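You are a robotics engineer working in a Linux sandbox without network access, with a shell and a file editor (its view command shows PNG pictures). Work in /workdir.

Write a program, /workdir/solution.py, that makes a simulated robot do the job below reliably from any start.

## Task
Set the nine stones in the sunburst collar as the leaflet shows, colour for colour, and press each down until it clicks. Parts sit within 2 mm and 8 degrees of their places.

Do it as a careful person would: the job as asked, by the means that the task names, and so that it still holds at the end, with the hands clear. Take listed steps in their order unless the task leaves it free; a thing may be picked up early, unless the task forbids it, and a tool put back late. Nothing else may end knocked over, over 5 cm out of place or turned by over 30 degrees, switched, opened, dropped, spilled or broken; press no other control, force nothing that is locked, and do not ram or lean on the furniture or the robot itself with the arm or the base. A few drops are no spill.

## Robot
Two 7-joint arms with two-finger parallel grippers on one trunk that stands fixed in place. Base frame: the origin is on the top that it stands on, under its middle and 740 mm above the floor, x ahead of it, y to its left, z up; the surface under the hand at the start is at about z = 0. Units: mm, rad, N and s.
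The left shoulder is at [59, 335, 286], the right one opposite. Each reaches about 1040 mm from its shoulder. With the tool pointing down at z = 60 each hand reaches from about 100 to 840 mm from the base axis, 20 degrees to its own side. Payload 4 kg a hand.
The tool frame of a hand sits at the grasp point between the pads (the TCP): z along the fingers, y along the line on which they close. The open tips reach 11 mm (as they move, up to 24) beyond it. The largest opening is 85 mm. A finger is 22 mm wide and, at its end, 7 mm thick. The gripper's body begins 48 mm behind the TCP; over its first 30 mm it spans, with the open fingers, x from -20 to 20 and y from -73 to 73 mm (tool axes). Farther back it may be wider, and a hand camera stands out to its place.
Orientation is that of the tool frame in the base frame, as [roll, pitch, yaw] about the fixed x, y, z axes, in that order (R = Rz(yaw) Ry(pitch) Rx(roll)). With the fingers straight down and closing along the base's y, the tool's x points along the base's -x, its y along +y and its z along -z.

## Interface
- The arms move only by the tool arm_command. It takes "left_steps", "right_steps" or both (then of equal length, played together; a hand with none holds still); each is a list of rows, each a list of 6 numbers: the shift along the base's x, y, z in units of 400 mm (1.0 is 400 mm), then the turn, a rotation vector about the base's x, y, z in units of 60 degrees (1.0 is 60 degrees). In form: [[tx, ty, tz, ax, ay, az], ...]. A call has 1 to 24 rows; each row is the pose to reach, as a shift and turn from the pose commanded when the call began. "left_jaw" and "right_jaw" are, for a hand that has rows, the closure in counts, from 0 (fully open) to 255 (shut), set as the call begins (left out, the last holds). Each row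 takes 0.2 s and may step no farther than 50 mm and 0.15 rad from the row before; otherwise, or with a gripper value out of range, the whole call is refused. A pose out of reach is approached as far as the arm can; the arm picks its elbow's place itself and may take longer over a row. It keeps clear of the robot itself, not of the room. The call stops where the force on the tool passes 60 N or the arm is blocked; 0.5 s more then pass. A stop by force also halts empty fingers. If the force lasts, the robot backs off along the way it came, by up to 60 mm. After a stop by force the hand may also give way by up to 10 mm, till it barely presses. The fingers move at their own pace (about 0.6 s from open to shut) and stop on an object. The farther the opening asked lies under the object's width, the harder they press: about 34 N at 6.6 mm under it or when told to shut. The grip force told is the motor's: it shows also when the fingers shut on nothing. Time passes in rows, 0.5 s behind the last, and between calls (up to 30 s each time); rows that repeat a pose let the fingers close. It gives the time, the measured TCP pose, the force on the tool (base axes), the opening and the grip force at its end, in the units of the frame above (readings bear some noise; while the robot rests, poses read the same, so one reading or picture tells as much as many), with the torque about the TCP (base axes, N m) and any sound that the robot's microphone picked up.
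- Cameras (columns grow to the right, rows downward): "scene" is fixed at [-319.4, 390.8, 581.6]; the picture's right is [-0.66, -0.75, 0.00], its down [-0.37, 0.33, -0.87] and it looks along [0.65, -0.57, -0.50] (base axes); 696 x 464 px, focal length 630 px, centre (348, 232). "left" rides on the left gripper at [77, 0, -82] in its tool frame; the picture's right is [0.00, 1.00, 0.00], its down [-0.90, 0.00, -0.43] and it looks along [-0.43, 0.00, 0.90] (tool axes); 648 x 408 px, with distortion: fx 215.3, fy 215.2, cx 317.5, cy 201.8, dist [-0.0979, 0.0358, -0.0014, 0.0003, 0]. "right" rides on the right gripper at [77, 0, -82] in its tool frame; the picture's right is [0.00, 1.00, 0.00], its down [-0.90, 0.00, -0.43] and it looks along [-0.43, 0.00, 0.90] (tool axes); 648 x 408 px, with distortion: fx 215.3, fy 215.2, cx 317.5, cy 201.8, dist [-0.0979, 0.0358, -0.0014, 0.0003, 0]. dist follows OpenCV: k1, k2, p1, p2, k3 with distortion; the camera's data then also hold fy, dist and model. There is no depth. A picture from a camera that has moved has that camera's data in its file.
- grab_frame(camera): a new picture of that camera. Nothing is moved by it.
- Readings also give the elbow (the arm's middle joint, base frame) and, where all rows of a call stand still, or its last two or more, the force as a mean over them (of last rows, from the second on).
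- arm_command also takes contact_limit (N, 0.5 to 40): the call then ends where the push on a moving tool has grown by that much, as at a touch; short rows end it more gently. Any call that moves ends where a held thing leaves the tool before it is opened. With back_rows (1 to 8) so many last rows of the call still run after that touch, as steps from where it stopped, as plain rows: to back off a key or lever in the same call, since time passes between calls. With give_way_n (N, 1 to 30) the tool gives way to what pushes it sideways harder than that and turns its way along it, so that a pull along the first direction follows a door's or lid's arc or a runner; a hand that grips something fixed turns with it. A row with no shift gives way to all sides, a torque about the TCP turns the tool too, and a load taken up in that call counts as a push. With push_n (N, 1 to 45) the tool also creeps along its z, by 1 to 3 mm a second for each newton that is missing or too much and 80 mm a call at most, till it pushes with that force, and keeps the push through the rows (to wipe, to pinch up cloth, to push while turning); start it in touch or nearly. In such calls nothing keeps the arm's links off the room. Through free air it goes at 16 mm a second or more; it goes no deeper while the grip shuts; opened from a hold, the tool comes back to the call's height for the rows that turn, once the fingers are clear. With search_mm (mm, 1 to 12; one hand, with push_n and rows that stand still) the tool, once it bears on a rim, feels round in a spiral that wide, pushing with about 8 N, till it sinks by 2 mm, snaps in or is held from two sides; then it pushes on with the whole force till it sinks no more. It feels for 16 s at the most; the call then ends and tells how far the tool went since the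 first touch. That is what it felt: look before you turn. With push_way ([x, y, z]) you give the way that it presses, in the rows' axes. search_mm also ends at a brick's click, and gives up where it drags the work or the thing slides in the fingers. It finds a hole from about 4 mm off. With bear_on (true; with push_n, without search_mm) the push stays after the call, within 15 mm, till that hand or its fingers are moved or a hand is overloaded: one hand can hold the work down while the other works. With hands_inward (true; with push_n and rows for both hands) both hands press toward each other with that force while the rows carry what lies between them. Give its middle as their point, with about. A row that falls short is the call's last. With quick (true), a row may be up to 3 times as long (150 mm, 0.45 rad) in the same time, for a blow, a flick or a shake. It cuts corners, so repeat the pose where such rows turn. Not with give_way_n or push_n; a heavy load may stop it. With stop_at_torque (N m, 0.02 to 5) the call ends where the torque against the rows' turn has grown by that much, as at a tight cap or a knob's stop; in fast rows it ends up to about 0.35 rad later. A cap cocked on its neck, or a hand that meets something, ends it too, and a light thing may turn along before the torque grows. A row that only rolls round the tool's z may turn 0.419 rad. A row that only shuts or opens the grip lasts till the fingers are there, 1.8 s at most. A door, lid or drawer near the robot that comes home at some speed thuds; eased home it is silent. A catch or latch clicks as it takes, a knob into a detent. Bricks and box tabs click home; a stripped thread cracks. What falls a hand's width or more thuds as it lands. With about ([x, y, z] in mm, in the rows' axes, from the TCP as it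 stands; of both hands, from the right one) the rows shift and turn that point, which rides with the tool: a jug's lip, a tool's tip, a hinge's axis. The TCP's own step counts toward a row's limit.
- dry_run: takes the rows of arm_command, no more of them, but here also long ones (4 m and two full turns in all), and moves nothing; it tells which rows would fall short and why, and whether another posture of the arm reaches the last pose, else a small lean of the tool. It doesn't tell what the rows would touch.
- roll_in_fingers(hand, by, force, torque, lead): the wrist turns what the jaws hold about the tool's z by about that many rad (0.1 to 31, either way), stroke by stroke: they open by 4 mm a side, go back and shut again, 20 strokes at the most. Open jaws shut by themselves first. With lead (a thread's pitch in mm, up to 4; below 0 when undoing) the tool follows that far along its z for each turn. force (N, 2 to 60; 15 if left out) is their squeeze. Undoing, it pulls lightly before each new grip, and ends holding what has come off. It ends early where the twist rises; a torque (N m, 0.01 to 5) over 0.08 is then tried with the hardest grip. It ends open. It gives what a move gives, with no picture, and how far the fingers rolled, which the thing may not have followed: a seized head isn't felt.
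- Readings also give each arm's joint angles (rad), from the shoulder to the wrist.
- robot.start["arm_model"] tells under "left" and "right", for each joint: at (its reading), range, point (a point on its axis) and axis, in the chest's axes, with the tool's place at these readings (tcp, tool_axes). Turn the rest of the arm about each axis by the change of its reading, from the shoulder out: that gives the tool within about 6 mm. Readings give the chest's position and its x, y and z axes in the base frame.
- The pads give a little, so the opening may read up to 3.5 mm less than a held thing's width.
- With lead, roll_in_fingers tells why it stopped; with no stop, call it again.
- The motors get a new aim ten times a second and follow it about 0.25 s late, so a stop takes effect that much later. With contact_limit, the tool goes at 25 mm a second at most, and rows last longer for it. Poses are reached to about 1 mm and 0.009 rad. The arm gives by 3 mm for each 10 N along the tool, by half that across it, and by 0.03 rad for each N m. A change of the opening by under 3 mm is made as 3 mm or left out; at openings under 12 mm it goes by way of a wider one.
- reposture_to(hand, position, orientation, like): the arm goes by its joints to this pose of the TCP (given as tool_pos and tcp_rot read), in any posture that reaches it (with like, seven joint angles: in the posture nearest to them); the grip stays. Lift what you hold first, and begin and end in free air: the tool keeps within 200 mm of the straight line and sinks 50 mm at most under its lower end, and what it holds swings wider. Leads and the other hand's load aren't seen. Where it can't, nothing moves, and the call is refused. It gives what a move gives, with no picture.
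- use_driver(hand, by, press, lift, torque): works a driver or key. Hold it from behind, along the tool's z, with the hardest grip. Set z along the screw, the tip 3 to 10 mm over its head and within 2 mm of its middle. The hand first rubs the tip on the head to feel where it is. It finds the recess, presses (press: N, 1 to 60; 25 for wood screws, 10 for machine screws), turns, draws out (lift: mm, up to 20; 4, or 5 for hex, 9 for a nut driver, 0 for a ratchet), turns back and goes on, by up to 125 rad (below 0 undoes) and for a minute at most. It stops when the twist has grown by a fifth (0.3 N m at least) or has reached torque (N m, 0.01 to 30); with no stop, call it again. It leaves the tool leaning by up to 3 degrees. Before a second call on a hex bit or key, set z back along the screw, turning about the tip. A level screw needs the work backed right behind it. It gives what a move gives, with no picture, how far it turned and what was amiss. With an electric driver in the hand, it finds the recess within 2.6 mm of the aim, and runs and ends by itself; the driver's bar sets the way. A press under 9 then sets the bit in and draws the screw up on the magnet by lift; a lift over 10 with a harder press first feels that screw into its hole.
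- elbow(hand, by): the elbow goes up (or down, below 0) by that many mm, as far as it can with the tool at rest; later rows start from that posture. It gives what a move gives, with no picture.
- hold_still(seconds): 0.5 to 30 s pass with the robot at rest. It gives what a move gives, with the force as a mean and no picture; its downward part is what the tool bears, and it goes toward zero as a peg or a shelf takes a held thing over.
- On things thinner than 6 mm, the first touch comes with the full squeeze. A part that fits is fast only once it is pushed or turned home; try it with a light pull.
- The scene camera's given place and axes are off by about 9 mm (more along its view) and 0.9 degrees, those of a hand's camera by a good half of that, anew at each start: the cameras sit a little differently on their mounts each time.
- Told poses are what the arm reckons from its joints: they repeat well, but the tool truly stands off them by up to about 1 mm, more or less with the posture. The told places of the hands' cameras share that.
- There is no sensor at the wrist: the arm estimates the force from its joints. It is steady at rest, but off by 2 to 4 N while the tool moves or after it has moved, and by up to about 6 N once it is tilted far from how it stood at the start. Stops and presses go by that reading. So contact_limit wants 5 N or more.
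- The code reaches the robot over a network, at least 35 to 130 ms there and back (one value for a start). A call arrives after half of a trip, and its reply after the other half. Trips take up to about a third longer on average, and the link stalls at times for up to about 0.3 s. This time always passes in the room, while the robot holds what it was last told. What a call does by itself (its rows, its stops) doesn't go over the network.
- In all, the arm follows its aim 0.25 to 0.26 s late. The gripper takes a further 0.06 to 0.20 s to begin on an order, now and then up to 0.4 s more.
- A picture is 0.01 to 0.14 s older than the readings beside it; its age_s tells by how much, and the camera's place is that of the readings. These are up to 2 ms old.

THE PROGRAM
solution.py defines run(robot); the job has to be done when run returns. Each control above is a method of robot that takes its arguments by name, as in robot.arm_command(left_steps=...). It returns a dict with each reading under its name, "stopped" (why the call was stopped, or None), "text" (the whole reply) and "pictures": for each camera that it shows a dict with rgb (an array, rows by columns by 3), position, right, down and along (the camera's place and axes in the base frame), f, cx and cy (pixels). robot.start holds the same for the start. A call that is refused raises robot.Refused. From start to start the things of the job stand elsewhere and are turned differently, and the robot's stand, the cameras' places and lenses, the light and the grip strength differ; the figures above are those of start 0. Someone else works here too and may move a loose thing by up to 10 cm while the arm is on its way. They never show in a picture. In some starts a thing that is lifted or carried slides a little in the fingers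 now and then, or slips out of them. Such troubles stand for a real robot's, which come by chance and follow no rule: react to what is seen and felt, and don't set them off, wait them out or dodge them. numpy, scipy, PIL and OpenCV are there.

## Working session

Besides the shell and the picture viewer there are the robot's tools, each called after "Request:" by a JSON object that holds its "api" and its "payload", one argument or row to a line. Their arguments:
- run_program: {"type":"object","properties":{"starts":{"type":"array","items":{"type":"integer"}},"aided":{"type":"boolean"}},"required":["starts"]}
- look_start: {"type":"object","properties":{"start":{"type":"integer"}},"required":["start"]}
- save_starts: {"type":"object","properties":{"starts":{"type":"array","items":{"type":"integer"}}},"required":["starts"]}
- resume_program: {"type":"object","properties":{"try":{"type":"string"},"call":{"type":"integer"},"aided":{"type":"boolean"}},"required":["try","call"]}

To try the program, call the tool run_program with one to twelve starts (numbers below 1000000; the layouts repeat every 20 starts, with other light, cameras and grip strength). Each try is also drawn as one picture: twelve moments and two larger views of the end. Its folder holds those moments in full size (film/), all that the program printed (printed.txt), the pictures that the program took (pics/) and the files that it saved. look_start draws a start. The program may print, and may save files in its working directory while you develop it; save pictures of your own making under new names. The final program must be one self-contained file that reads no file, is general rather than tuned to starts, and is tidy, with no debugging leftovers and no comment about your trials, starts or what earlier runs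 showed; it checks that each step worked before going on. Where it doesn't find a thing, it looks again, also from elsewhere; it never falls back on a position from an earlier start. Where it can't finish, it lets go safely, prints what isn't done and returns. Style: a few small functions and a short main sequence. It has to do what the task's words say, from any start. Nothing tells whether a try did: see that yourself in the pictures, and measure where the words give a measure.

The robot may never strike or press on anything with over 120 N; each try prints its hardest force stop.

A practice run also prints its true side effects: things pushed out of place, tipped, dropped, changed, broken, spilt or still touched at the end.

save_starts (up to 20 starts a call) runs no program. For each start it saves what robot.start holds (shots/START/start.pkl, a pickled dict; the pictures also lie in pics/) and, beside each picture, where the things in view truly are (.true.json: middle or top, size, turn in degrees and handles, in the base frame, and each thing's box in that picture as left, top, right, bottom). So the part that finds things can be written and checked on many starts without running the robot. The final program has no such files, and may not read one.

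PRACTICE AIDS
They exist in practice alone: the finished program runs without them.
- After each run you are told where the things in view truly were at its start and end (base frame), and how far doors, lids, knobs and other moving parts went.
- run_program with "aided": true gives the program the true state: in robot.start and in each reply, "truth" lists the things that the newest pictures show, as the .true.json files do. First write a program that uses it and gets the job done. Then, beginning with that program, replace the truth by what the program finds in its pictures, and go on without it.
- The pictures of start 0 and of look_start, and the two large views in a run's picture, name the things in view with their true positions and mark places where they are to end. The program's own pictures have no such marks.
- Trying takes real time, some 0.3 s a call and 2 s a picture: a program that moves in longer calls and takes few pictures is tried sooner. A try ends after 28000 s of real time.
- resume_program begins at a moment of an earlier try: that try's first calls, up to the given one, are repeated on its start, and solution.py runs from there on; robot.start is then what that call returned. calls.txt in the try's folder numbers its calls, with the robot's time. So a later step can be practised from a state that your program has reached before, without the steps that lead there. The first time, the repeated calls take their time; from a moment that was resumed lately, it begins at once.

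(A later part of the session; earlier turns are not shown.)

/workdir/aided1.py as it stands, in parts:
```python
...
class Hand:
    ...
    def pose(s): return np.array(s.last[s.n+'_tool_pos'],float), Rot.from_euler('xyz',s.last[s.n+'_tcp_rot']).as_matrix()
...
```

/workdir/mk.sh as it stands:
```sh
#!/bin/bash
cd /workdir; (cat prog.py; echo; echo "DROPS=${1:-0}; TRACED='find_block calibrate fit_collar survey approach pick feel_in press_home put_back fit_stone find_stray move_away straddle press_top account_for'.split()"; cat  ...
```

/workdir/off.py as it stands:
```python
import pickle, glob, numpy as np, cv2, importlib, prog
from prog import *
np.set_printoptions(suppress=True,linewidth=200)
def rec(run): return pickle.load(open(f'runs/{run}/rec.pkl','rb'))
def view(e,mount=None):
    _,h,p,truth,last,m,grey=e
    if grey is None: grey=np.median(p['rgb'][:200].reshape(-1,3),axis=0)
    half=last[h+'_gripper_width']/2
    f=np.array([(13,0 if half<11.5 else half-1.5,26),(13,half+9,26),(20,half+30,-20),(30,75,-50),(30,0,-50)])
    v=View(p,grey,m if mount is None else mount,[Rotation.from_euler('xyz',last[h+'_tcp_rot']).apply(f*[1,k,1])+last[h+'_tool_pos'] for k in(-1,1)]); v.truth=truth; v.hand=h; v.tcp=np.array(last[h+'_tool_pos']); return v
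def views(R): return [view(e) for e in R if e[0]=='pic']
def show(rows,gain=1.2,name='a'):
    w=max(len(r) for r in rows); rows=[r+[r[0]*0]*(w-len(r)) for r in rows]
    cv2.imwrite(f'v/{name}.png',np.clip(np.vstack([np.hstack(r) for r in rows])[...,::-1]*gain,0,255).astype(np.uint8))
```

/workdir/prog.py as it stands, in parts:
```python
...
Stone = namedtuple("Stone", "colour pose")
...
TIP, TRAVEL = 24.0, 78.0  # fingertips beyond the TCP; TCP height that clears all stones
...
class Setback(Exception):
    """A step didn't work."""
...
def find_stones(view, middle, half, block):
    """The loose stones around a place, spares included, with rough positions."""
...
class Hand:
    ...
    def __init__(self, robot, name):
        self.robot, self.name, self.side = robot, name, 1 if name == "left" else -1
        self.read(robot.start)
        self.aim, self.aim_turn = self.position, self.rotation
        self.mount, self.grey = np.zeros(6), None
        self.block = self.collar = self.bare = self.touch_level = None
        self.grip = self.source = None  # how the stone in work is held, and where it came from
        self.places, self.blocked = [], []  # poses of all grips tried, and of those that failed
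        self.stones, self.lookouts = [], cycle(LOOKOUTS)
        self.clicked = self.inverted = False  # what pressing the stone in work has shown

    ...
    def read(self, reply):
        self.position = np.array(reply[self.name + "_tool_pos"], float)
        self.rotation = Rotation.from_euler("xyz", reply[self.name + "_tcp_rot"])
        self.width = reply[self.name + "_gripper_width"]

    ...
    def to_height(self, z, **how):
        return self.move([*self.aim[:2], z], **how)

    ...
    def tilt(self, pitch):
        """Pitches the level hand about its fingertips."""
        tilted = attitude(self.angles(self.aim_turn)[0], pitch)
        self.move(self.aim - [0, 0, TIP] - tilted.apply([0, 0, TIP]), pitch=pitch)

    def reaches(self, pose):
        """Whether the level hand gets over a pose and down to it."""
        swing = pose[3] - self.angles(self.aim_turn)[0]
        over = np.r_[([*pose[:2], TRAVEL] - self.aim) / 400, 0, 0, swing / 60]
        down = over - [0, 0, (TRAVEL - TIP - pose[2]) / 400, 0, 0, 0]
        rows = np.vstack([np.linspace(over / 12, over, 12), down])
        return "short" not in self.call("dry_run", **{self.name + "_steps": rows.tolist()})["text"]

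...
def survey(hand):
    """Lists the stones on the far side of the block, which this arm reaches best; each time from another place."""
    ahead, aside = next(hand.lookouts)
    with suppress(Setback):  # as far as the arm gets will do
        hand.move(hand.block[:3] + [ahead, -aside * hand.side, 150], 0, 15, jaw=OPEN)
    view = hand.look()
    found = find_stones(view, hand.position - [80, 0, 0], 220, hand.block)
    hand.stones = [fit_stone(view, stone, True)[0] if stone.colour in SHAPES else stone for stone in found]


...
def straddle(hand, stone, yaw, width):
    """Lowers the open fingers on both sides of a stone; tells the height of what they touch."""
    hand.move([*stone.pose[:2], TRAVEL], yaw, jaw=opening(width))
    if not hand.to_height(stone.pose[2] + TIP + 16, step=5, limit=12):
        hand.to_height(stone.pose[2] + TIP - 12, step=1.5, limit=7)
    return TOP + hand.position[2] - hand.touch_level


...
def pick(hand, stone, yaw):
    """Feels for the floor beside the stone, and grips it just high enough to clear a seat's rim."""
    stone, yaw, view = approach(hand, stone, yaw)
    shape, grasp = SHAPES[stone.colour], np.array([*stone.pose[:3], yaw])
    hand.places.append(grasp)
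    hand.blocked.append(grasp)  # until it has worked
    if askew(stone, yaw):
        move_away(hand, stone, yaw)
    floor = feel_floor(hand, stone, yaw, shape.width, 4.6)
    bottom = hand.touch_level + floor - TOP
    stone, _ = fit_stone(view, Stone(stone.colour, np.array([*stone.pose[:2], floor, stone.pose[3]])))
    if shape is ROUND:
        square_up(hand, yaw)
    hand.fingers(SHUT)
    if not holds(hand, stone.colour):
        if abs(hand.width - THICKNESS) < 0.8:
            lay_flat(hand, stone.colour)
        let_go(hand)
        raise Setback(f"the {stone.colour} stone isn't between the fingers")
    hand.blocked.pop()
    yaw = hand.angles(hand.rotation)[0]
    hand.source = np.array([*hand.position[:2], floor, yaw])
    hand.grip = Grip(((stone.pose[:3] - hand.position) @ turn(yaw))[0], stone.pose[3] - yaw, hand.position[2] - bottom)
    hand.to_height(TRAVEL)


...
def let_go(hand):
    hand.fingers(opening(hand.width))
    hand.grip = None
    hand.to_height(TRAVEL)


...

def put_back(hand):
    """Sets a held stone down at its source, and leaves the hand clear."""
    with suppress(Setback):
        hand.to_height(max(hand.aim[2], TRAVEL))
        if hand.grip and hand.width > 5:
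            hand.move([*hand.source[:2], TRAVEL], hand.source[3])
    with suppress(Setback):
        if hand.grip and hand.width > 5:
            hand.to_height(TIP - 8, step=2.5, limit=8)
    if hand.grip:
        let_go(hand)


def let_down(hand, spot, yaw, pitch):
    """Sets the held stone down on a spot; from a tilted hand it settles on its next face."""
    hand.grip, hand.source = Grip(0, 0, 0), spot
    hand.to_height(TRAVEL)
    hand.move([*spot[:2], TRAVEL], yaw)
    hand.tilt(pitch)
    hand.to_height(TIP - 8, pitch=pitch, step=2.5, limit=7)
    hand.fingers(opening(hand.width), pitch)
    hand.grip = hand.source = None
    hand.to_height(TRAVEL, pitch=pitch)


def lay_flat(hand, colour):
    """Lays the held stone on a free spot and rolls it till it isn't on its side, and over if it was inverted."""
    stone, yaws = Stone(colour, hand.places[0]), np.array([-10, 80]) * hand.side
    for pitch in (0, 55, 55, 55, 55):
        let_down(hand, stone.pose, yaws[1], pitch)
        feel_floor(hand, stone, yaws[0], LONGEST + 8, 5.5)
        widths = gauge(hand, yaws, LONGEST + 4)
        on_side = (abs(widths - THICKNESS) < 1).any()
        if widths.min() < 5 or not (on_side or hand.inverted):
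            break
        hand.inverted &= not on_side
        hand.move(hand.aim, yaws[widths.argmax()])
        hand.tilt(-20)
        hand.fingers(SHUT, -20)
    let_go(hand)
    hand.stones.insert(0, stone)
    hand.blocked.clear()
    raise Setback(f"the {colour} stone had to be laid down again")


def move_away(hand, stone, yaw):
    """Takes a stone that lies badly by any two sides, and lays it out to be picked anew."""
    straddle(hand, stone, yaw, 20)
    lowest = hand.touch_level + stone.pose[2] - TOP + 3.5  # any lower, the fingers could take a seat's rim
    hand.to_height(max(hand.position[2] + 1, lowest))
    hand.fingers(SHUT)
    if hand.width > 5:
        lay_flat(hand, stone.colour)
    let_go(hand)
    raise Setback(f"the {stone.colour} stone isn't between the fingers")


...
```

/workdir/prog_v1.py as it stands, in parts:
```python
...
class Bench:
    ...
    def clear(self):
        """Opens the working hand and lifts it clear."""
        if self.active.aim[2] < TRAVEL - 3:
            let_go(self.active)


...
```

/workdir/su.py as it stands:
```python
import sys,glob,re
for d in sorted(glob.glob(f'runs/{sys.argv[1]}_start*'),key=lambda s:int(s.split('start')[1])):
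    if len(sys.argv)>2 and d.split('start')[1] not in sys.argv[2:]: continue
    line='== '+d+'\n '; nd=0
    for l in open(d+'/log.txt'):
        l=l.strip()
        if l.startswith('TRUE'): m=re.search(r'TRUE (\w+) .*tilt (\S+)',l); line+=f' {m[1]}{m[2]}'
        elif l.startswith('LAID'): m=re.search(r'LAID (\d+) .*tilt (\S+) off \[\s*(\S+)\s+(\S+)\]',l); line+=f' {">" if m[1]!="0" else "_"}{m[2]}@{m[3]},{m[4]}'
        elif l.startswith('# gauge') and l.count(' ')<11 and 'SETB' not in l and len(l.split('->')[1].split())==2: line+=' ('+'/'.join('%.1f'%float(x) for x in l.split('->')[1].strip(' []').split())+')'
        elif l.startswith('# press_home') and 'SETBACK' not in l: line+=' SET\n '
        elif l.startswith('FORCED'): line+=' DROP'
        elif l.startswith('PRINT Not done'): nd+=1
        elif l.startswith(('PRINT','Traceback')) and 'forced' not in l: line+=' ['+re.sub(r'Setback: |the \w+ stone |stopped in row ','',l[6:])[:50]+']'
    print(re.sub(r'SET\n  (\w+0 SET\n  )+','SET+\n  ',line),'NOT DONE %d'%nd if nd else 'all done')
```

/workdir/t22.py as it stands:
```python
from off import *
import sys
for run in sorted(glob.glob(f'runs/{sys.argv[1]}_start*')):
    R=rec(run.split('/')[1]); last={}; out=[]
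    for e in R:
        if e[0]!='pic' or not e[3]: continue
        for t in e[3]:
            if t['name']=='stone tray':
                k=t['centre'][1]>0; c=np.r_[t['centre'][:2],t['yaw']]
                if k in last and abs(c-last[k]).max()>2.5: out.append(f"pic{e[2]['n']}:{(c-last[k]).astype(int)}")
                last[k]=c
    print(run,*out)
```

Request:
{"api": "run_program", "payload": {
  "starts": [403,409,410,401,417],
  "aided": true
}}

```text
start 403: the program ran to its end; ended at 1304 s after 861 calls; force stops 0; side effects: none; picture: runs/030_start403/film.png
truly, at the start (base frame, mm): round stone middle [360.0, 166.0, 10.0], turned -108.0 degrees; square stone middle [405.0, -231.0, 10.0], turned -116.0 degrees; square stone middle [262.0, 149.0, 10.0], turned -50.0 degrees; square stone middle [305.0, -233.0, 10.0], turned -80.0 degrees; drop stone middle [305.0, -183.0, 10.0], turned -105.0 degrees; drop stone middle [304.0, 206.0, 10.0], turned -84.0 degrees; drop stone middle [355.0, -180.0, 10.0], turned -61.0 degrees; drop stone middle [356.0, -230.0, 10.0], turned -65.0 degrees; drop stone middle [254.0, 199.0, 10.0], turned -60.0 degrees; collar leaflet middle [590.0, 90.0, 133.0], turned -99.0 degrees; spare stone middle [311.0, 157.0, 10.0], turned -95.0 degrees; stone tray middle [307.0, 182.0, 5.0], turned -80.0 degrees; spare stone middle [407.0, -180.0, 10.0], turned -69.0 degrees; stone tray middle [355.0, -207.0, 5.0], turned -89.0 degrees; sunburst collar middle [311.0, -5.0, 27.0], turned -90.0 degrees; spare bead middle [365.0, -331.0, 11.0], turned -90.0 degrees
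truly, at the end (base frame, mm): round stone middle [345.0, -6.0, 33.0], turned 0.0 degrees; square stone middle [326.0, 23.0, 33.0], turned -90.0 degrees; square stone middle [311.0, -6.0, 33.0], turned 0.0 degrees; square stone middle [326.0, -34.0, 33.0], turned 90.0 degrees; drop stone middle [326.0, 54.0, 33.0], turned -91.0 degrees; drop stone middle [296.0, 31.0, 33.0], turned -92.0 degrees; drop stone middle [326.0, -66.0, 33.0], turned -91.0 degrees; drop stone middle [295.0, -43.0, 33.0], turned -92.0 degrees; drop stone middle [284.0, -6.0, 33.0], turned -91.0 degrees; charm bar middle [310.0, -492.0, 94.0], turned -90.0 degrees; sunburst collar middle [311.0, -6.0, 27.0], turned -90.0 degrees; barrel bead middle [265.0, -379.0, 10.0], turned -90.0 degrees; spare bead middle [315.0, -379.0, 10.0], turned -90.0 degrees; spare stone middle [316.0, 168.0, 10.0], turned -93.0 degrees; drum bead middle [265.0, -331.0, 12.0], turned -90.0 degrees; ring bead middle [365.0, -379.0, 8.0], turned -90.0 degrees

start 409: the program ran to its end; ended at 1199 s after 804 calls; force stops 0; side effects: none; picture: runs/030_start409/film.png
truly, at the start (base frame, mm): round stone middle [295.0, 123.0, 10.0], turned -142.0 degrees; square stone middle [249.0, -249.0, 10.0], turned -120.0 degrees; square stone middle [204.0, 165.0, 10.0], turned -85.0 degrees; square stone middle [149.0, -244.0, 10.0], turned -84.0 degrees; drop stone middle [153.0, -195.0, 10.0], turned -109.0 degrees; drop stone middle [271.0, 189.0, 10.0], turned -118.0 degrees; drop stone middle [202.0, -195.0, 10.0], turned -64.0 degrees; drop stone middle [200.0, -245.0, 10.0], turned -69.0 degrees; drop stone middle [226.0, 211.0, 10.0], turned -94.0 degrees; collar leaflet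 middle [511.0, -75.0, 133.0], turned -94.0 degrees; sunburst collar middle [261.0, -55.0, 27.0], turned -90.0 degrees; spare stone middle [255.0, -198.0, 10.0], turned -73.0 degrees; spare stone middle [249.0, 144.0, 10.0], turned -130.0 degrees; stone tray middle [260.0, 167.0, 5.0], turned -115.0 degrees; stone tray middle [200.0, -221.0, 5.0], turned -93.0 degrees; spare bead middle [315.0, -381.0, 11.0], turned -90.0 degrees
truly, at the end (base frame, mm): round stone middle [294.0, -55.0, 33.0], turned -62.0 degrees; square stone middle [276.0, -26.0, 33.0], turned -90.0 degrees; square stone middle [260.0, -55.0, 33.0], turned 90.0 degrees; square stone middle [148.0, -243.0, 11.0], turned -83.0 degrees; drop stone middle [153.0, -199.0, 10.0], turned -108.0 degrees; drop stone middle [270.0, 190.0, 10.0], turned -118.0 degrees; drop stone middle [203.0, -199.0, 10.0], turned -64.0 degrees; drop stone middle [201.0, -249.0, 10.0], turned -69.0 degrees; drop stone middle [225.0, 212.0, 10.0], turned -94.0 degrees; charm bar middle [260.0, -542.0, 94.0], turned -90.0 degrees; collar leaflet middle [511.0, -75.0, 133.0], turned -94.0 degrees; sunburst collar middle [260.0, -55.0, 27.0], turned -91.0 degrees; spare bead middle [265.0, -429.0, 10.0], turned -90.0 degrees; barrel bead middle [215.0, -429.0, 10.0], turned -90.0 degrees; ring bead middle [315.0, -429.0, 8.0], turned -90.0 degrees; bead tray middle [265.0, -405.0, 5.0], turned -90.0 degrees

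start 410: the program ran to its end; ended at 793 s after 528 calls; force stops 0; side effects: none; picture: runs/030_start410/film.png
truly, at the start (base frame, mm): round stone middle [315.0, 254.0, 10.0], turned -106.0 degrees; square stone middle [374.0, -165.0, 10.0], turned -115.0 degrees; square stone middle [217.0, 234.0, 10.0], turned -48.0 degrees; square stone middle [274.0, -168.0, 10.0], turned -79.0 degrees; drop stone middle [273.0, -119.0, 10.0], turned -104.0 degrees; drop stone middle [257.0, 293.0, 10.0], turned -82.0 degrees; drop stone middle [323.0, -115.0, 10.0], turned -60.0 degrees; drop stone middle [324.0, -166.0, 10.0], turned -64.0 degrees; drop stone middle [208.0, 285.0, 10.0], turned -58.0 degrees; collar leaflet middle [565.0, 25.0, 133.0], turned -80.0 degrees; sunburst collar middle [311.0, 45.0, 27.0], turned -90.0 degrees; spare stone middle [375.0, -114.0, 10.0], turned -68.0 degrees; stone tray middle [323.0, -142.0, 5.0], turned -88.0 degrees; stone tray middle [261.0, 269.0, 5.0], turned -78.0 degrees; spare stone middle [266.0, 244.0, 10.0], turned -93.0 degrees; spare bead middle [365.0, -281.0, 11.0], turned -90.0 degrees
truly, at the end (base frame, mm): round stone middle [345.0, 44.0, 33.0], turned 146.0 degrees; square stone middle [326.0, 73.0, 33.0], turned -91.0 degrees; square stone middle [311.0, 45.0, 33.0], turned -2.0 degrees; square stone middle [326.0, 16.0, 33.0], turned 89.0 degrees; drop stone middle [326.0, 105.0, 33.0], turned -90.0 degrees; drop stone middle [296.0, 82.0, 33.0], turned -89.0 degrees; drop stone middle [325.0, -16.0, 33.0], turned -92.0 degrees; drop stone middle [295.0, 8.0, 33.0], turned -91.0 degrees; drop stone middle [284.0, 45.0, 33.0], turned -90.0 degrees; charm bar middle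 [310.0, -442.0, 94.0], turned -90.0 degrees; sunburst collar middle [311.0, 45.0, 27.0], turned -90.0 degrees; loop nut middle [265.0, -551.0, 17.0], turned -65.0 degrees; collar leaflet middle [565.0, 25.0, 133.0], turned -80.0 degrees; spare stone middle [376.0, -116.0, 10.0], turned -68.0 degrees; barrel bead middle [315.0, -551.0, 10.0], turned -90.0 degrees; stone tray middle [324.0, -144.0, 5.0], turned -88.0 degrees

start 401: the program ran to its end; ended at 1348 s after 920 calls; force stops 0; side effects: none; picture: runs/030_start401/film.png
truly, at the start (base frame, mm): round stone middle [271.0, 194.0, 10.0], turned -127.0 degrees; square stone middle [235.0, -169.0, 10.0], turned -129.0 degrees; square stone middle [173.0, 211.0, 10.0], turned -70.0 degrees; square stone middle [137.0, -149.0, 10.0], turned -93.0 degrees; drop stone middle [148.0, -101.0, 10.0], turned -118.0 degrees; drop stone middle [232.0, 251.0, 10.0], turned -104.0 degrees; drop stone middle [197.0, -108.0, 10.0], turned -73.0 degrees; drop stone middle [187.0, -158.0, 10.0], turned -78.0 degrees; drop stone middle [183.0, 261.0, 10.0], turned -79.0 degrees; collar leaflet middle [521.0, 37.0, 133.0], turned -94.0 degrees; sunburst collar middle [261.0, 45.0, 27.0], turned -90.0 degrees; spare stone middle [248.0, -119.0, 10.0], turned -82.0 degrees; spare stone middle [222.0, 202.0, 10.0], turned -115.0 degrees; stone tray middle [191.0, -134.0, 5.0], turned -102.0 degrees; stone tray middle [226.0, 227.0, 5.0], turned -100.0 degrees; spare bead middle [315.0, -281.0, 11.0], turned -90.0 degrees
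truly, at the end (base frame, mm): round stone middle [295.0, 45.0, 33.0], turned 147.0 degrees; square stone middle [277.0, 74.0, 33.0], turned -91.0 degrees; square stone middle [261.0, 46.0, 33.0], turned 89.0 degrees; square stone middle [276.0, 17.0, 33.0], turned 88.0 degrees; drop stone middle [153.0, -104.0, 10.0], turned -116.0 degrees; drop stone middle [246.0, 82.0, 33.0], turned -90.0 degrees; drop stone middle [201.0, -115.0, 10.0], turned -72.0 degrees; drop stone middle [137.0, -152.0, 10.0], turned 107.0 degrees; drop stone middle [185.0, 268.0, 10.0], turned -79.0 degrees; charm bar middle [260.0, -442.0, 94.0], turned -90.0 degrees; sunburst collar middle [261.0, 46.0, 27.0], turned -91.0 degrees; collar leaflet middle [521.0, 37.0, 133.0], turned -94.0 degrees; barrel bead middle [265.0, -551.0, 10.0], turned -90.0 degrees; spare stone middle [253.0, -125.0, 10.0], turned -81.0 degrees; bead tray middle [265.0, -575.0, 5.0], turned -90.0 degrees; charm leaflet middle [509.0, -440.0, 133.0], turned -90.0 degrees

start 417: the program ran to its end; ended at 1087 s after 693 calls; force stops 0; side effects: none; picture: runs/030_start417/film.png
truly, at the start (base frame, mm): round stone middle [254.0, 178.0, 10.0], turned -98.0 degrees; square stone middle [384.0, -231.0, 10.0], turned -119.0 degrees; square stone middle [159.0, 144.0, 10.0], turned -40.0 degrees; square stone middle [284.0, -228.0, 10.0], turned -83.0 degrees; drop stone middle [287.0, -179.0, 10.0], turned -108.0 degrees; drop stone middle [191.0, 208.0, 10.0], turned -74.0 degrees; drop stone middle [336.0, -178.0, 10.0], turned -63.0 degrees; drop stone middle [335.0, -228.0, 10.0], turned -68.0 degrees; drop stone middle [143.0, 193.0, 10.0], turned -50.0 degrees;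 collar leaflet middle [574.0, 59.0, 133.0], turned -101.0 degrees; spare stone middle [389.0, -180.0, 10.0], turned -72.0 degrees; stone tray middle [335.0, -204.0, 5.0], turned -92.0 degrees; sunburst collar middle [311.0, -5.0, 27.0], turned -90.0 degrees; spare bead middle [365.0, -331.0, 11.0], turned -90.0 degrees; ribbed bead middle [315.0, -331.0, 8.0], turned -90.0 degrees; ring bead middle [365.0, -379.0, 8.0], turned -90.0 degrees
truly, at the end (base frame, mm): round stone middle [345.0, -5.0, 33.0], turned -180.0 degrees; square stone middle [326.0, 24.0, 33.0], turned -90.0 degrees; square stone middle [311.0, -5.0, 33.0], turned -90.0 degrees; square stone middle [326.0, -33.0, 33.0], turned -180.0 degrees; drop stone middle [327.0, 55.0, 33.0], turned -91.0 degrees; drop stone middle [296.0, 32.0, 33.0], turned -90.0 degrees; drop stone middle [325.0, -65.0, 33.0], turned -89.0 degrees; drop stone middle [295.0, -41.0, 33.0], turned -91.0 degrees; drop stone middle [284.0, -4.0, 33.0], turned -91.0 degrees; charm bar middle [310.0, -492.0, 94.0], turned -90.0 degrees; sunburst collar middle [311.0, -5.0, 27.0], turned -91.0 degrees; barrel bead middle [265.0, -379.0, 10.0], turned -90.0 degrees; collar leaflet middle [574.0, 59.0, 133.0], turned -101.0 degrees; spare bead middle [315.0, -379.0, 10.0], turned -90.0 degrees; barrel bead middle [315.0, -601.0, 10.0], turned -90.0 degrees; drum bead middle [265.0, -331.0, 12.0], turned -90.0 degrees
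```

```bash
cd /workdir && cp final_c.py solution.py; python su.py 030; python t22.py 030; grep -h "leant" runs/030*/log.txt | cut -c1-150 | head -8
```

```text
== runs/030_start401
  red0 DROP red0 SET
  white0 DROP white90 [doesn't click] _90@-1,1 (12.4/14.0) >180@6,1 (14.0/14.0) [had to be laid down again] white180 [doesn't click] _180@0,1 (14.0/14.0) >90@5,1 (11.9/14.0) >0@5,1 (14.0/14.0) [had to be laid down again] white0 SET
  black0 DROP black0 SET
  black29 [something is under the fingers] black0 [isn't between the fingers] black0 [something is under the fingers] black0 [isn't between the fingers] black0 [isn't between the fingers] black0 SET
  purple0 DROP purple0 SET
  purple180 [doesn't click] _180@3,1 (22.4/15.7) >90@4,4 (12.4/17.6) >0@0,1 (15.7/21.3) [had to be laid down again] purple0 [the left arm fell short] purple0 [the left arm fell short] purple0 [the left arm fell short] purple0 [doesn't find its seat] purple0 [doesn't find its seat] purple0 [the left arm fell short] purple0 [the left arm fell short] purple0 [the left arm fell short] NOT DONE 4
== runs/030_start403
  red0 DROP red90 _90@0,0 (19.5/12.1) >0@7,0 (19.5/19.5) [had to be laid down again] red0 SET
  white0 DROP white180 [doesn't click] _180@1,0 (14.0/14.0) >90@5,0 (12.1/14.0) >0@5,0 (14.4/14.0) [had to be laid down again] white0 SET
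  black0 DROP black0 SET
  black90 _90@-2,-1 (17.2/12.5) >0@5,1 (14.0/14.0) [had to be laid down again] black0 SET
  purple0 DROP purple90 _90@11,0 (17.2/12.5) >0@1,-1 (19.9/15.6) [had to be laid down again] purple0 SET+
  teal0 DROP teal0 SET
  teal122 [doesn't click] _90@3,-1 (16.8/12.1) >180@7,3 (16.0/22.2) [had to be laid down again] teal180 [doesn't click] _180@1,0 (22.2/15.6) >90@3,3 (12.5/16.8) >0@9,-2 (15.6/22.2) [had to be laid down again] teal0 SET
  all done
== runs/030_start409
  red0 DROP red180 [doesn't click] _180@-2,0 (19.6/19.6) >90@5,0 (12.6/19.6) >0@8,2 (19.6/19.6) [had to be laid down again] red0 SET
  white0 DROP white90 [doesn't click] _90@-3,0 (12.6/14.1) >180@5,0 (14.1/14.1) [had to be laid down again] white180 [doesn't click] _180@-1,0 (14.1/14.1) >90@4,0 (12.6/14.1) >0@4,-1 (14.1/14.1) [had to be laid down again] white0 SET
  [the hand doesn't get lined up with the black stone] black0 DROP black0 SET
  black180 [doesn't click] [the left arm fell short] black180 [doesn't click] [the left arm fell short] black180 [doesn't click] [the left arm fell short] black180 [doesn't click] _180@16,-8 (17.0/17.0) [the left arm fell short] black90 [the left arm fell short] [the hand doesn't get lined up with the black stone] NOT DONE 6
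== runs/030_start410
  red0 DROP red0 SET
  white0 DROP [isn't between the fingers] [isn't between the fingers] [isn't between the fingers] white0 SET
  black0 DROP black0 SET
  black90 [doesn't click] _90@-2,0 (11.9/13.9) >0@3,-1 (13.9/13.9) [had to be laid down again] black0 SET
  purple0 DROP purple0 SET+
  teal0 [the right arm fell short] teal0 SET
  teal0 SET
  all done
== runs/030_start417
  red0 DROP red0 SET
  white0 DROP white90 _90@-3,0 (13.9/12.0) >180@3,-1 (13.9/13.9) [had to be laid down again] white180 [doesn't click] _180@-2,0 (14.4/13.9) >90@4,0 (12.0/13.9) >0@6,1 (13.9/13.9) [had to be laid down again] white0 SET
  black0 DROP black0 SET
  black90 _90@-1,-1 (13.9/12.5) >0@3,1 (13.9/14.4) [had to be laid down again] black0 SET
  purple0 DROP purple0 SET
  purple90 _90@-2,0 (22.1/12.0) >0@9,0 (15.6/22.3) [had to be laid down again] purple0 SET+
  teal0 DROP teal0 SET
  teal0 _0@1,-2 (21.1/15.6) [had to be laid down again] teal0 SET
  all done
runs/030_start401 pic24:[2 3 0] pic57:[-2 -6  1] pic75:[ 6 -1  0]
runs/030_start403 pic30:[6 1 1] pic53:[-3  4  1] pic79:[-4 -1  0] pic85:[ 6 -2  1]
runs/030_start409
runs/030_start410
runs/030_start417
```

```bash
cd /workdir && grep -B7 "white stone isn't between" runs/030_start410/log.txt | grep -E "^[0-9]+ r" | awk 'NR%5==2 || NR%5==3' | cut -c1-120 | head -6;  grep -E "^# approach.*white" runs/030_start410/log.txt | cut -c1-150; echo; grep -E "TRUE black|^# straddle.*black|PRINT" runs/030_start401/log.txt | sed -n 7,30p | cut -c1-130; grep -B12 "black stone isn't between" runs/030_start401/log.txt | grep " 255" | cut -c1-120
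```

```text
128 r t 203.7 [292.2, 10.5, 54.3] yaw 0.8 w 26.7 0.0 F [2.5, -0.5, 1.6] 7  TOUCH row 13 
129 r t 204.5 [292.1, 10.6, 55.3] yaw 0.8 w 26.7 0.0 F [2.5, 0.0, 0.8]  
138 r t 212.6 [292.2, 10.8, 67.8] yaw -40.2 w 26.7 0.1 F [1.5, -0.4, -0.2] 12 
139 r t 215.7 [292.2, 11.2, 54.3] yaw -40.2 w 26.7 0.5 F [1.9, -0.2, 0.0] 7  TOUCH row 13 
143 r t 219.7 [291.9, 10.8, 78.8] yaw -40.2 w 8.1 0.1 F [1.1, -1.5, -1.1]  
149 r t 225.5 [292.1, 10.5, 67.2] yaw 52.1 w 26.7 0.0 F [1.2, -0.5, 1.0] 12 
# approach (right (white [215.63 234.86 4.00 39.33]) 39.33) -> ((white [216.93 234.89 4.00 42.11]) 42.11 view19)
# approach (right (white [251.39 217.96 4.00 -29.00]) -29.00) -> ((white [251.76 218.22 4.00 -35.29]) -35.29 view25)

TRUE black [137.0, -149.0, 10.0] tilt 0 yaw -93.0 err [-0.9  0.4]
# straddle (left (black [136.09 -148.61 4.00 -2.49]) -2.49 14) -> 3.90
PRINT Setback: forced
TRUE black [235.0, -169.0, 10.0] tilt 0 yaw -129.0 err [-0.9  0. ]
# straddle (left (black [234.08 -169.00 4.00 -38.18]) -38.18 14) -> 3.90
TRUE black [143.0, -116.0, 12.0] tilt 29 yaw -9.0 err [-0.5  2.1]
# straddle (left (black [142.47 -113.87 4.00 -10.89]) 79.11 14) -> 11.40
PRINT Setback: something is under the fingers
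TRUE black [142.0, -116.0, 10.0] tilt 0 yaw -10.0 err [-1.4 -0.9]
# straddle (left (black [140.57 -116.95 4.00 -4.62]) 85.38 14) -> 3.50
PRINT Setback: the black stone isn't between the fingers
TRUE black [141.0, -118.0, 10.0] tilt 0 yaw 12.0 err [-1.4 -1.1]
# straddle (left (black [139.63 -119.08 4.00 11.46]) 11.46 14) -> 16.10
PRINT Setback: something is under the fingers
TRUE black [141.0, -118.0, 10.0] tilt 0 yaw 12.0 err [-0.6 -0.2]
# straddle (left (black [140.43 -118.17 4.00 12.73]) 42.73 20) -> 13.20
PRINT Setback: the black stone isn't between the fingers
TRUE black [140.0, -119.0, 10.0] tilt 0 yaw 14.0 err [-0.4 -0.4]
# straddle (left (black [139.60 -119.39 4.00 14.67]) -15.33 20) -> 13.90
PRINT Setback: the black stone isn't between the fingers
TRUE black [137.0, -127.0, 10.0] tilt 0 yaw 17.0 err [-0.3 -0.8]
# straddle (left (black [136.66 -127.84 4.00 14.91]) -75.09 14) -> 3.70
PRINT Setback: forced
PRINT Setback: the purple stone doesn't click
403 l t 579.9 [140.8, -117.1, 32.4] yaw 85.4 w 16.5 32.1 F [-0.5, 0.9, -1.2]  255
438 l t 619.3 [140.1, -119.1, 40.0] yaw 42.7 w 0.0 21.5 F [-1.2, 0.1, 2.5]  255
452 l t 635.4 [139.4, -119.7, 40.2] yaw -15.4 w 0.0 25.9 F [-1.1, 0.3, 2.3]  255
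```

```bash
cd /workdir && python - <<'E'
s=open('prog.py').read()
def rep(a,b):
    global s
    assert s.count(a)==1,(s.count(a),a); s=s.replace(a,b)
rep('''        self.places, self.blocked = [], []  # poses of all grips tried, and of those that failed
''','''        self.spot, self.blocked = None, []  # the place that its first stone leaves free; grips that failed
''')
rep('''    hand.places.append(grasp)
''','''    hand.spot = grasp if hand.spot is None else hand.spot
''')
rep('Stone(colour, hand.places[0])','Stone(colour, hand.spot)')
rep('''    found = find_stones(view, hand.position - [80, 0, 0], 220, hand.block)
''','''    found = find_stones(view, hand.position - [80, 0, 0], 220, hand.block)
    found.sort(key=lambda stone: -stone.pose[0])  # the first one taken leaves a spot in easy reach
''')
a=s.index('def put_back'); b=s.index('def let_down'); c=s.index('def lay_flat')
s=s[:a]+s[b:c]+'''def put_back(hand):
    """Sets a held stone down at its source, or else where the hand is, and leaves the hand clear."""
    with suppress(Setback):
        if hand.carries():
            let_down(hand, hand.source, hand.source[3])
    with suppress(Setback):
        if hand.carries():
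            hand.to_height(TIP - 8, step=2.5, limit=8)
    if hand.grip:
        let_go(hand)
    hand.to_height(max(hand.aim[2], TRAVEL))


'''+s[c:]
rep('def let_down(hand, spot, yaw, pitch):','def let_down(hand, spot, yaw, pitch=0):')
rep('''    hand.tilt(pitch)
    hand.to_height(TIP - 8, pitch''','''    if pitch:
        hand.tilt(pitch)
    hand.to_height(TIP - 8, pitch''')
rep('''    def reaches(self, pose):''','''    def carries(self):
        return self.grip and self.width > 5 and not self.clicked

    def reaches(self, pose):''')
rep('''    straddle(hand, stone, yaw, 20)
''','''    if straddle(hand, stone, yaw, 20) > stone.pose[2] + 10:
        raise Setback("something is under the fingers")
''')
rep('''        lay_flat(hand, stone.colour)
    let_go(hand)
    raise Setback(f"the {stone.colour} stone isn't between the fingers")
''','''        lay_flat(hand, stone.colour)
    let_go(hand)
''')
rep('''        move_away(hand, stone, yaw)
''','''        move_away(hand, stone, yaw)
        raise Setback(f"the {stone.colour} stone isn't where it was seen")
''')
open('prog.py','w').write(s)
s=open('dbg2.py').read()
s=s.replace("def let_down(hand, spot, yaw, pitch):","def let_down(hand, spot, yaw, pitch=0):")
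open('dbg2.py','w').write(s)
E
awk '/^def let_go/,/^class Bench/' prog.py; grep -h "^# straddle" runs/01[59]*/log.txt | grep " 20) ->" | grep " 28.00\| 30.00" | awk '{print $NF}' | tr '\n' ' '
```

```text
def let_go(hand):
    hand.fingers(opening(hand.width))
    hand.grip = None
    hand.to_height(TRAVEL)


def press_top(hand, seat, limits):
    """Presses with the shut fingertips on a seat; tells how high over the rim they were stopped."""
    for limit in limits:
        hand.move(place([seat.x, seat.y, TRAVEL - TOP], hand.collar), jaw=SHUT)
        hand.to_height(hand.touch_level + 15)
        hand.to_height(hand.touch_level - 15, step=1.5, limit=limit)
        height = hand.position[2] - hand.touch_level
        hand.to_height(TRAVEL)
        if hand.clicked or height < 5:
            break
    return height


def press_home(hand, seat):
    """Presses the stone until it clicks: first in the grip, then with the fingertips."""
    if not hand.clicked:
        hand.to_height(hand.aim[2] - 22, step=1, limit=28)
    let_go(hand)
    if not hand.clicked:
        press_top(hand, seat, [30, 40])
    if not hand.clicked:
        hand.inverted = True
        raise Setback(f"the {seat.colour} stone doesn't click")


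def let_down(hand, spot, yaw, pitch=0):
    """Sets the held stone down on a spot; from a tilted hand it settles on its next face."""
    hand.grip, hand.source = Grip(0, 0, 0), spot
    hand.to_height(TRAVEL)
    hand.move([*spot[:2], TRAVEL], yaw)
    if pitch:
        hand.tilt(pitch)
    hand.to_height(TIP - 8, pitch=pitch, step=2.5, limit=7)
    hand.fingers(opening(hand.width), pitch)
    hand.grip = hand.source = None
    hand.to_height(TRAVEL, pitch=pitch)


def put_back(hand):
    """Sets a held stone down at its source, or else where the hand is, and leaves the hand clear."""
    with suppress(Setback):
        if hand.carries():
            let_down(hand, hand.source, hand.source[3])
    with suppress(Setback):
        if hand.carries():
            hand.to_height(TIP - 8, step=2.5, limit=8)
    if hand.grip:
        let_go(hand)
    hand.to_height(max(hand.aim[2], TRAVEL))


def lay_flat(hand, colour):
    """Lays the held stone on a free spot and rolls it till it isn't on its side, and over if it was inverted."""
    stone, yaws = Stone(colour, hand.spot), np.array([-10, 80]) * hand.side
    for pitch in (0, 55, 55, 55, 55):
        let_down(hand, stone.pose, yaws[1], pitch)
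        feel_floor(hand, stone, yaws[0], LONGEST + 8, 5.5)
        widths = gauge(hand, yaws, LONGEST + 4)
        on_side = (abs(widths - THICKNESS) < 1).any()
        if widths.min() < 5 or not (on_side or hand.inverted):
            break
        hand.inverted &= not on_side
        hand.move(hand.aim, yaws[widths.argmax()])
        hand.tilt(-20)
        hand.fingers(SHUT, -20)
    let_go(hand)
    hand.stones.insert(0, stone)
    hand.blocked.clear()
    raise Setback(f"the {colour} stone had to be laid down again")


def move_away(hand, stone, yaw):
    """Takes a stone that lies badly by any two sides, and lays it out to be picked anew."""
    if straddle(hand, stone, yaw, 20) > stone.pose[2] + 10:
        raise Setback("something is under the fingers")
    lowest = hand.touch_level + stone.pose[2] - TOP + 3.5  # any lower, the fingers could take a seat's rim
    hand.to_height(max(hand.position[2] + 1, lowest))
    hand.fingers(SHUT)
    if hand.width > 5:
        lay_flat(hand, stone.colour)
    let_go(hand)


def account_for(hand, seat, filled):
    """After a setback, clears the block of a stone left on it; tells whether that stone is home after all."""
    middle = place([seat.x, seat.y, 0], hand.collar)
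    stray = find_stray(look_down(hand), hand.bare, hand.collar, seat.colour, filled)
    if not hand.clicked and (stray is None or np.linalg.norm((stray.pose[:3] - middle)[:2]) < 2):
        if press_top(hand, seat, [7, 30]) > 5:
            stray = stray or Stone(seat.colour, np.r_[middle, hand.collar[3]])
    if stray and not hand.clicked:
        yaw = plan_grip(hand, stray, [place([other.x, other.y, 0], hand.collar) for other in filled])
        if yaw is None:
            raise Setback(f"the {seat.colour} stone lies out of reach")
        hand.blocked.append(np.array([*stray.pose[:3], yaw]))
        move_away(hand, stray, yaw)
    return hand.clicked


class Bench:
29.40 28.90 29.30 25.90 30.10 27.60 30.30 30.10 30.00 29.90 30.00 29.50 30.00 29.90 29.90 29.90 30.10 30.10 30.10 30.00 30.20 30.00 23.60 30.00 30.00 29.90 30.00 29.90 30.10 30.00 30.00 30.10 30.20 29.90 30.00 29.90 23.60 29.90 30.10 23.60 30.10 29.90 23.40 30.00 29.90 29.70 30.00 28.20 29.90 29.90 30.10 28.90 25.90 23.60 30.00 29.60 30.10 23.50 29.90 30.10 29.80 29.80 23.50 30.00 29.80 29.90 30.10 29.90 23.40 29.90 30.00 29.90 30.00 23.40 23.20 29.80 28.80 23.60 29.90 30.00 23.20 29.80 29.60 29.70 30.10 23.50 29.90 30.00 29.90 30.00 30.00 29.90 29.90 23.30 30.00 23.30 29.80 30.10 29.80 29.90 23.40 23.30 29.70 29.40 29.90 29.30 30.30 31.30 29.20 30.10 29.80 
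```

```bash
cd /workdir && awk 'length>120' prog.py; python -m py_compile prog.py && echo ok; md5sum solution.py final_c.py prog.py; cat mk2.sh; ls
```

```text
ok
3630466d5c1527fcbd168e60c6d86d9a  solution.py
3630466d5c1527fcbd168e60c6d86d9a  final_c.py
e06f57aa0d1d7a9909599d88bfc25209  prog.py
#!/bin/bash
cd /workdir; ./mk.sh ${2:-0}; sed -i 's/s.calls > 800/s.calls > 1500/' solution.py; (echo "TUMBLE=[$1]"; cat dbg2.py) >> solution.py; python -m py_compile solution.py
__pycache__
aided1.py
ana.py
ba0.py
cal.pkl
crop307.py
dbg.py
dbg2.py
drops.pkl
ends.py
final_a.py
final_b.py
final_c.py
fits.pkl
inhand.py
lib0.py
lib1.py
m0.npy
med.npy
mk.sh
mk2.sh
mod.pkl
mod1.py
moves.py
off.py
ov.py
pics
prog.py
prog_v1.py
prog_v2.py
runs
shots
solution.py
start0
su.py
t1.py
t10.py
t11.py
t12.py
t13.py
t14.py
t15.py
t16.py
t17.py
t18.py
t19.py
t2.py
t20.py
t21.py
t22.py
t23.py
t24.py
t25.py
t26.py
t3.py
t4.py
t5.py
t6.py
t7.py
t8.py
t9.py
tr.py
ut.py
v
vis.py
```

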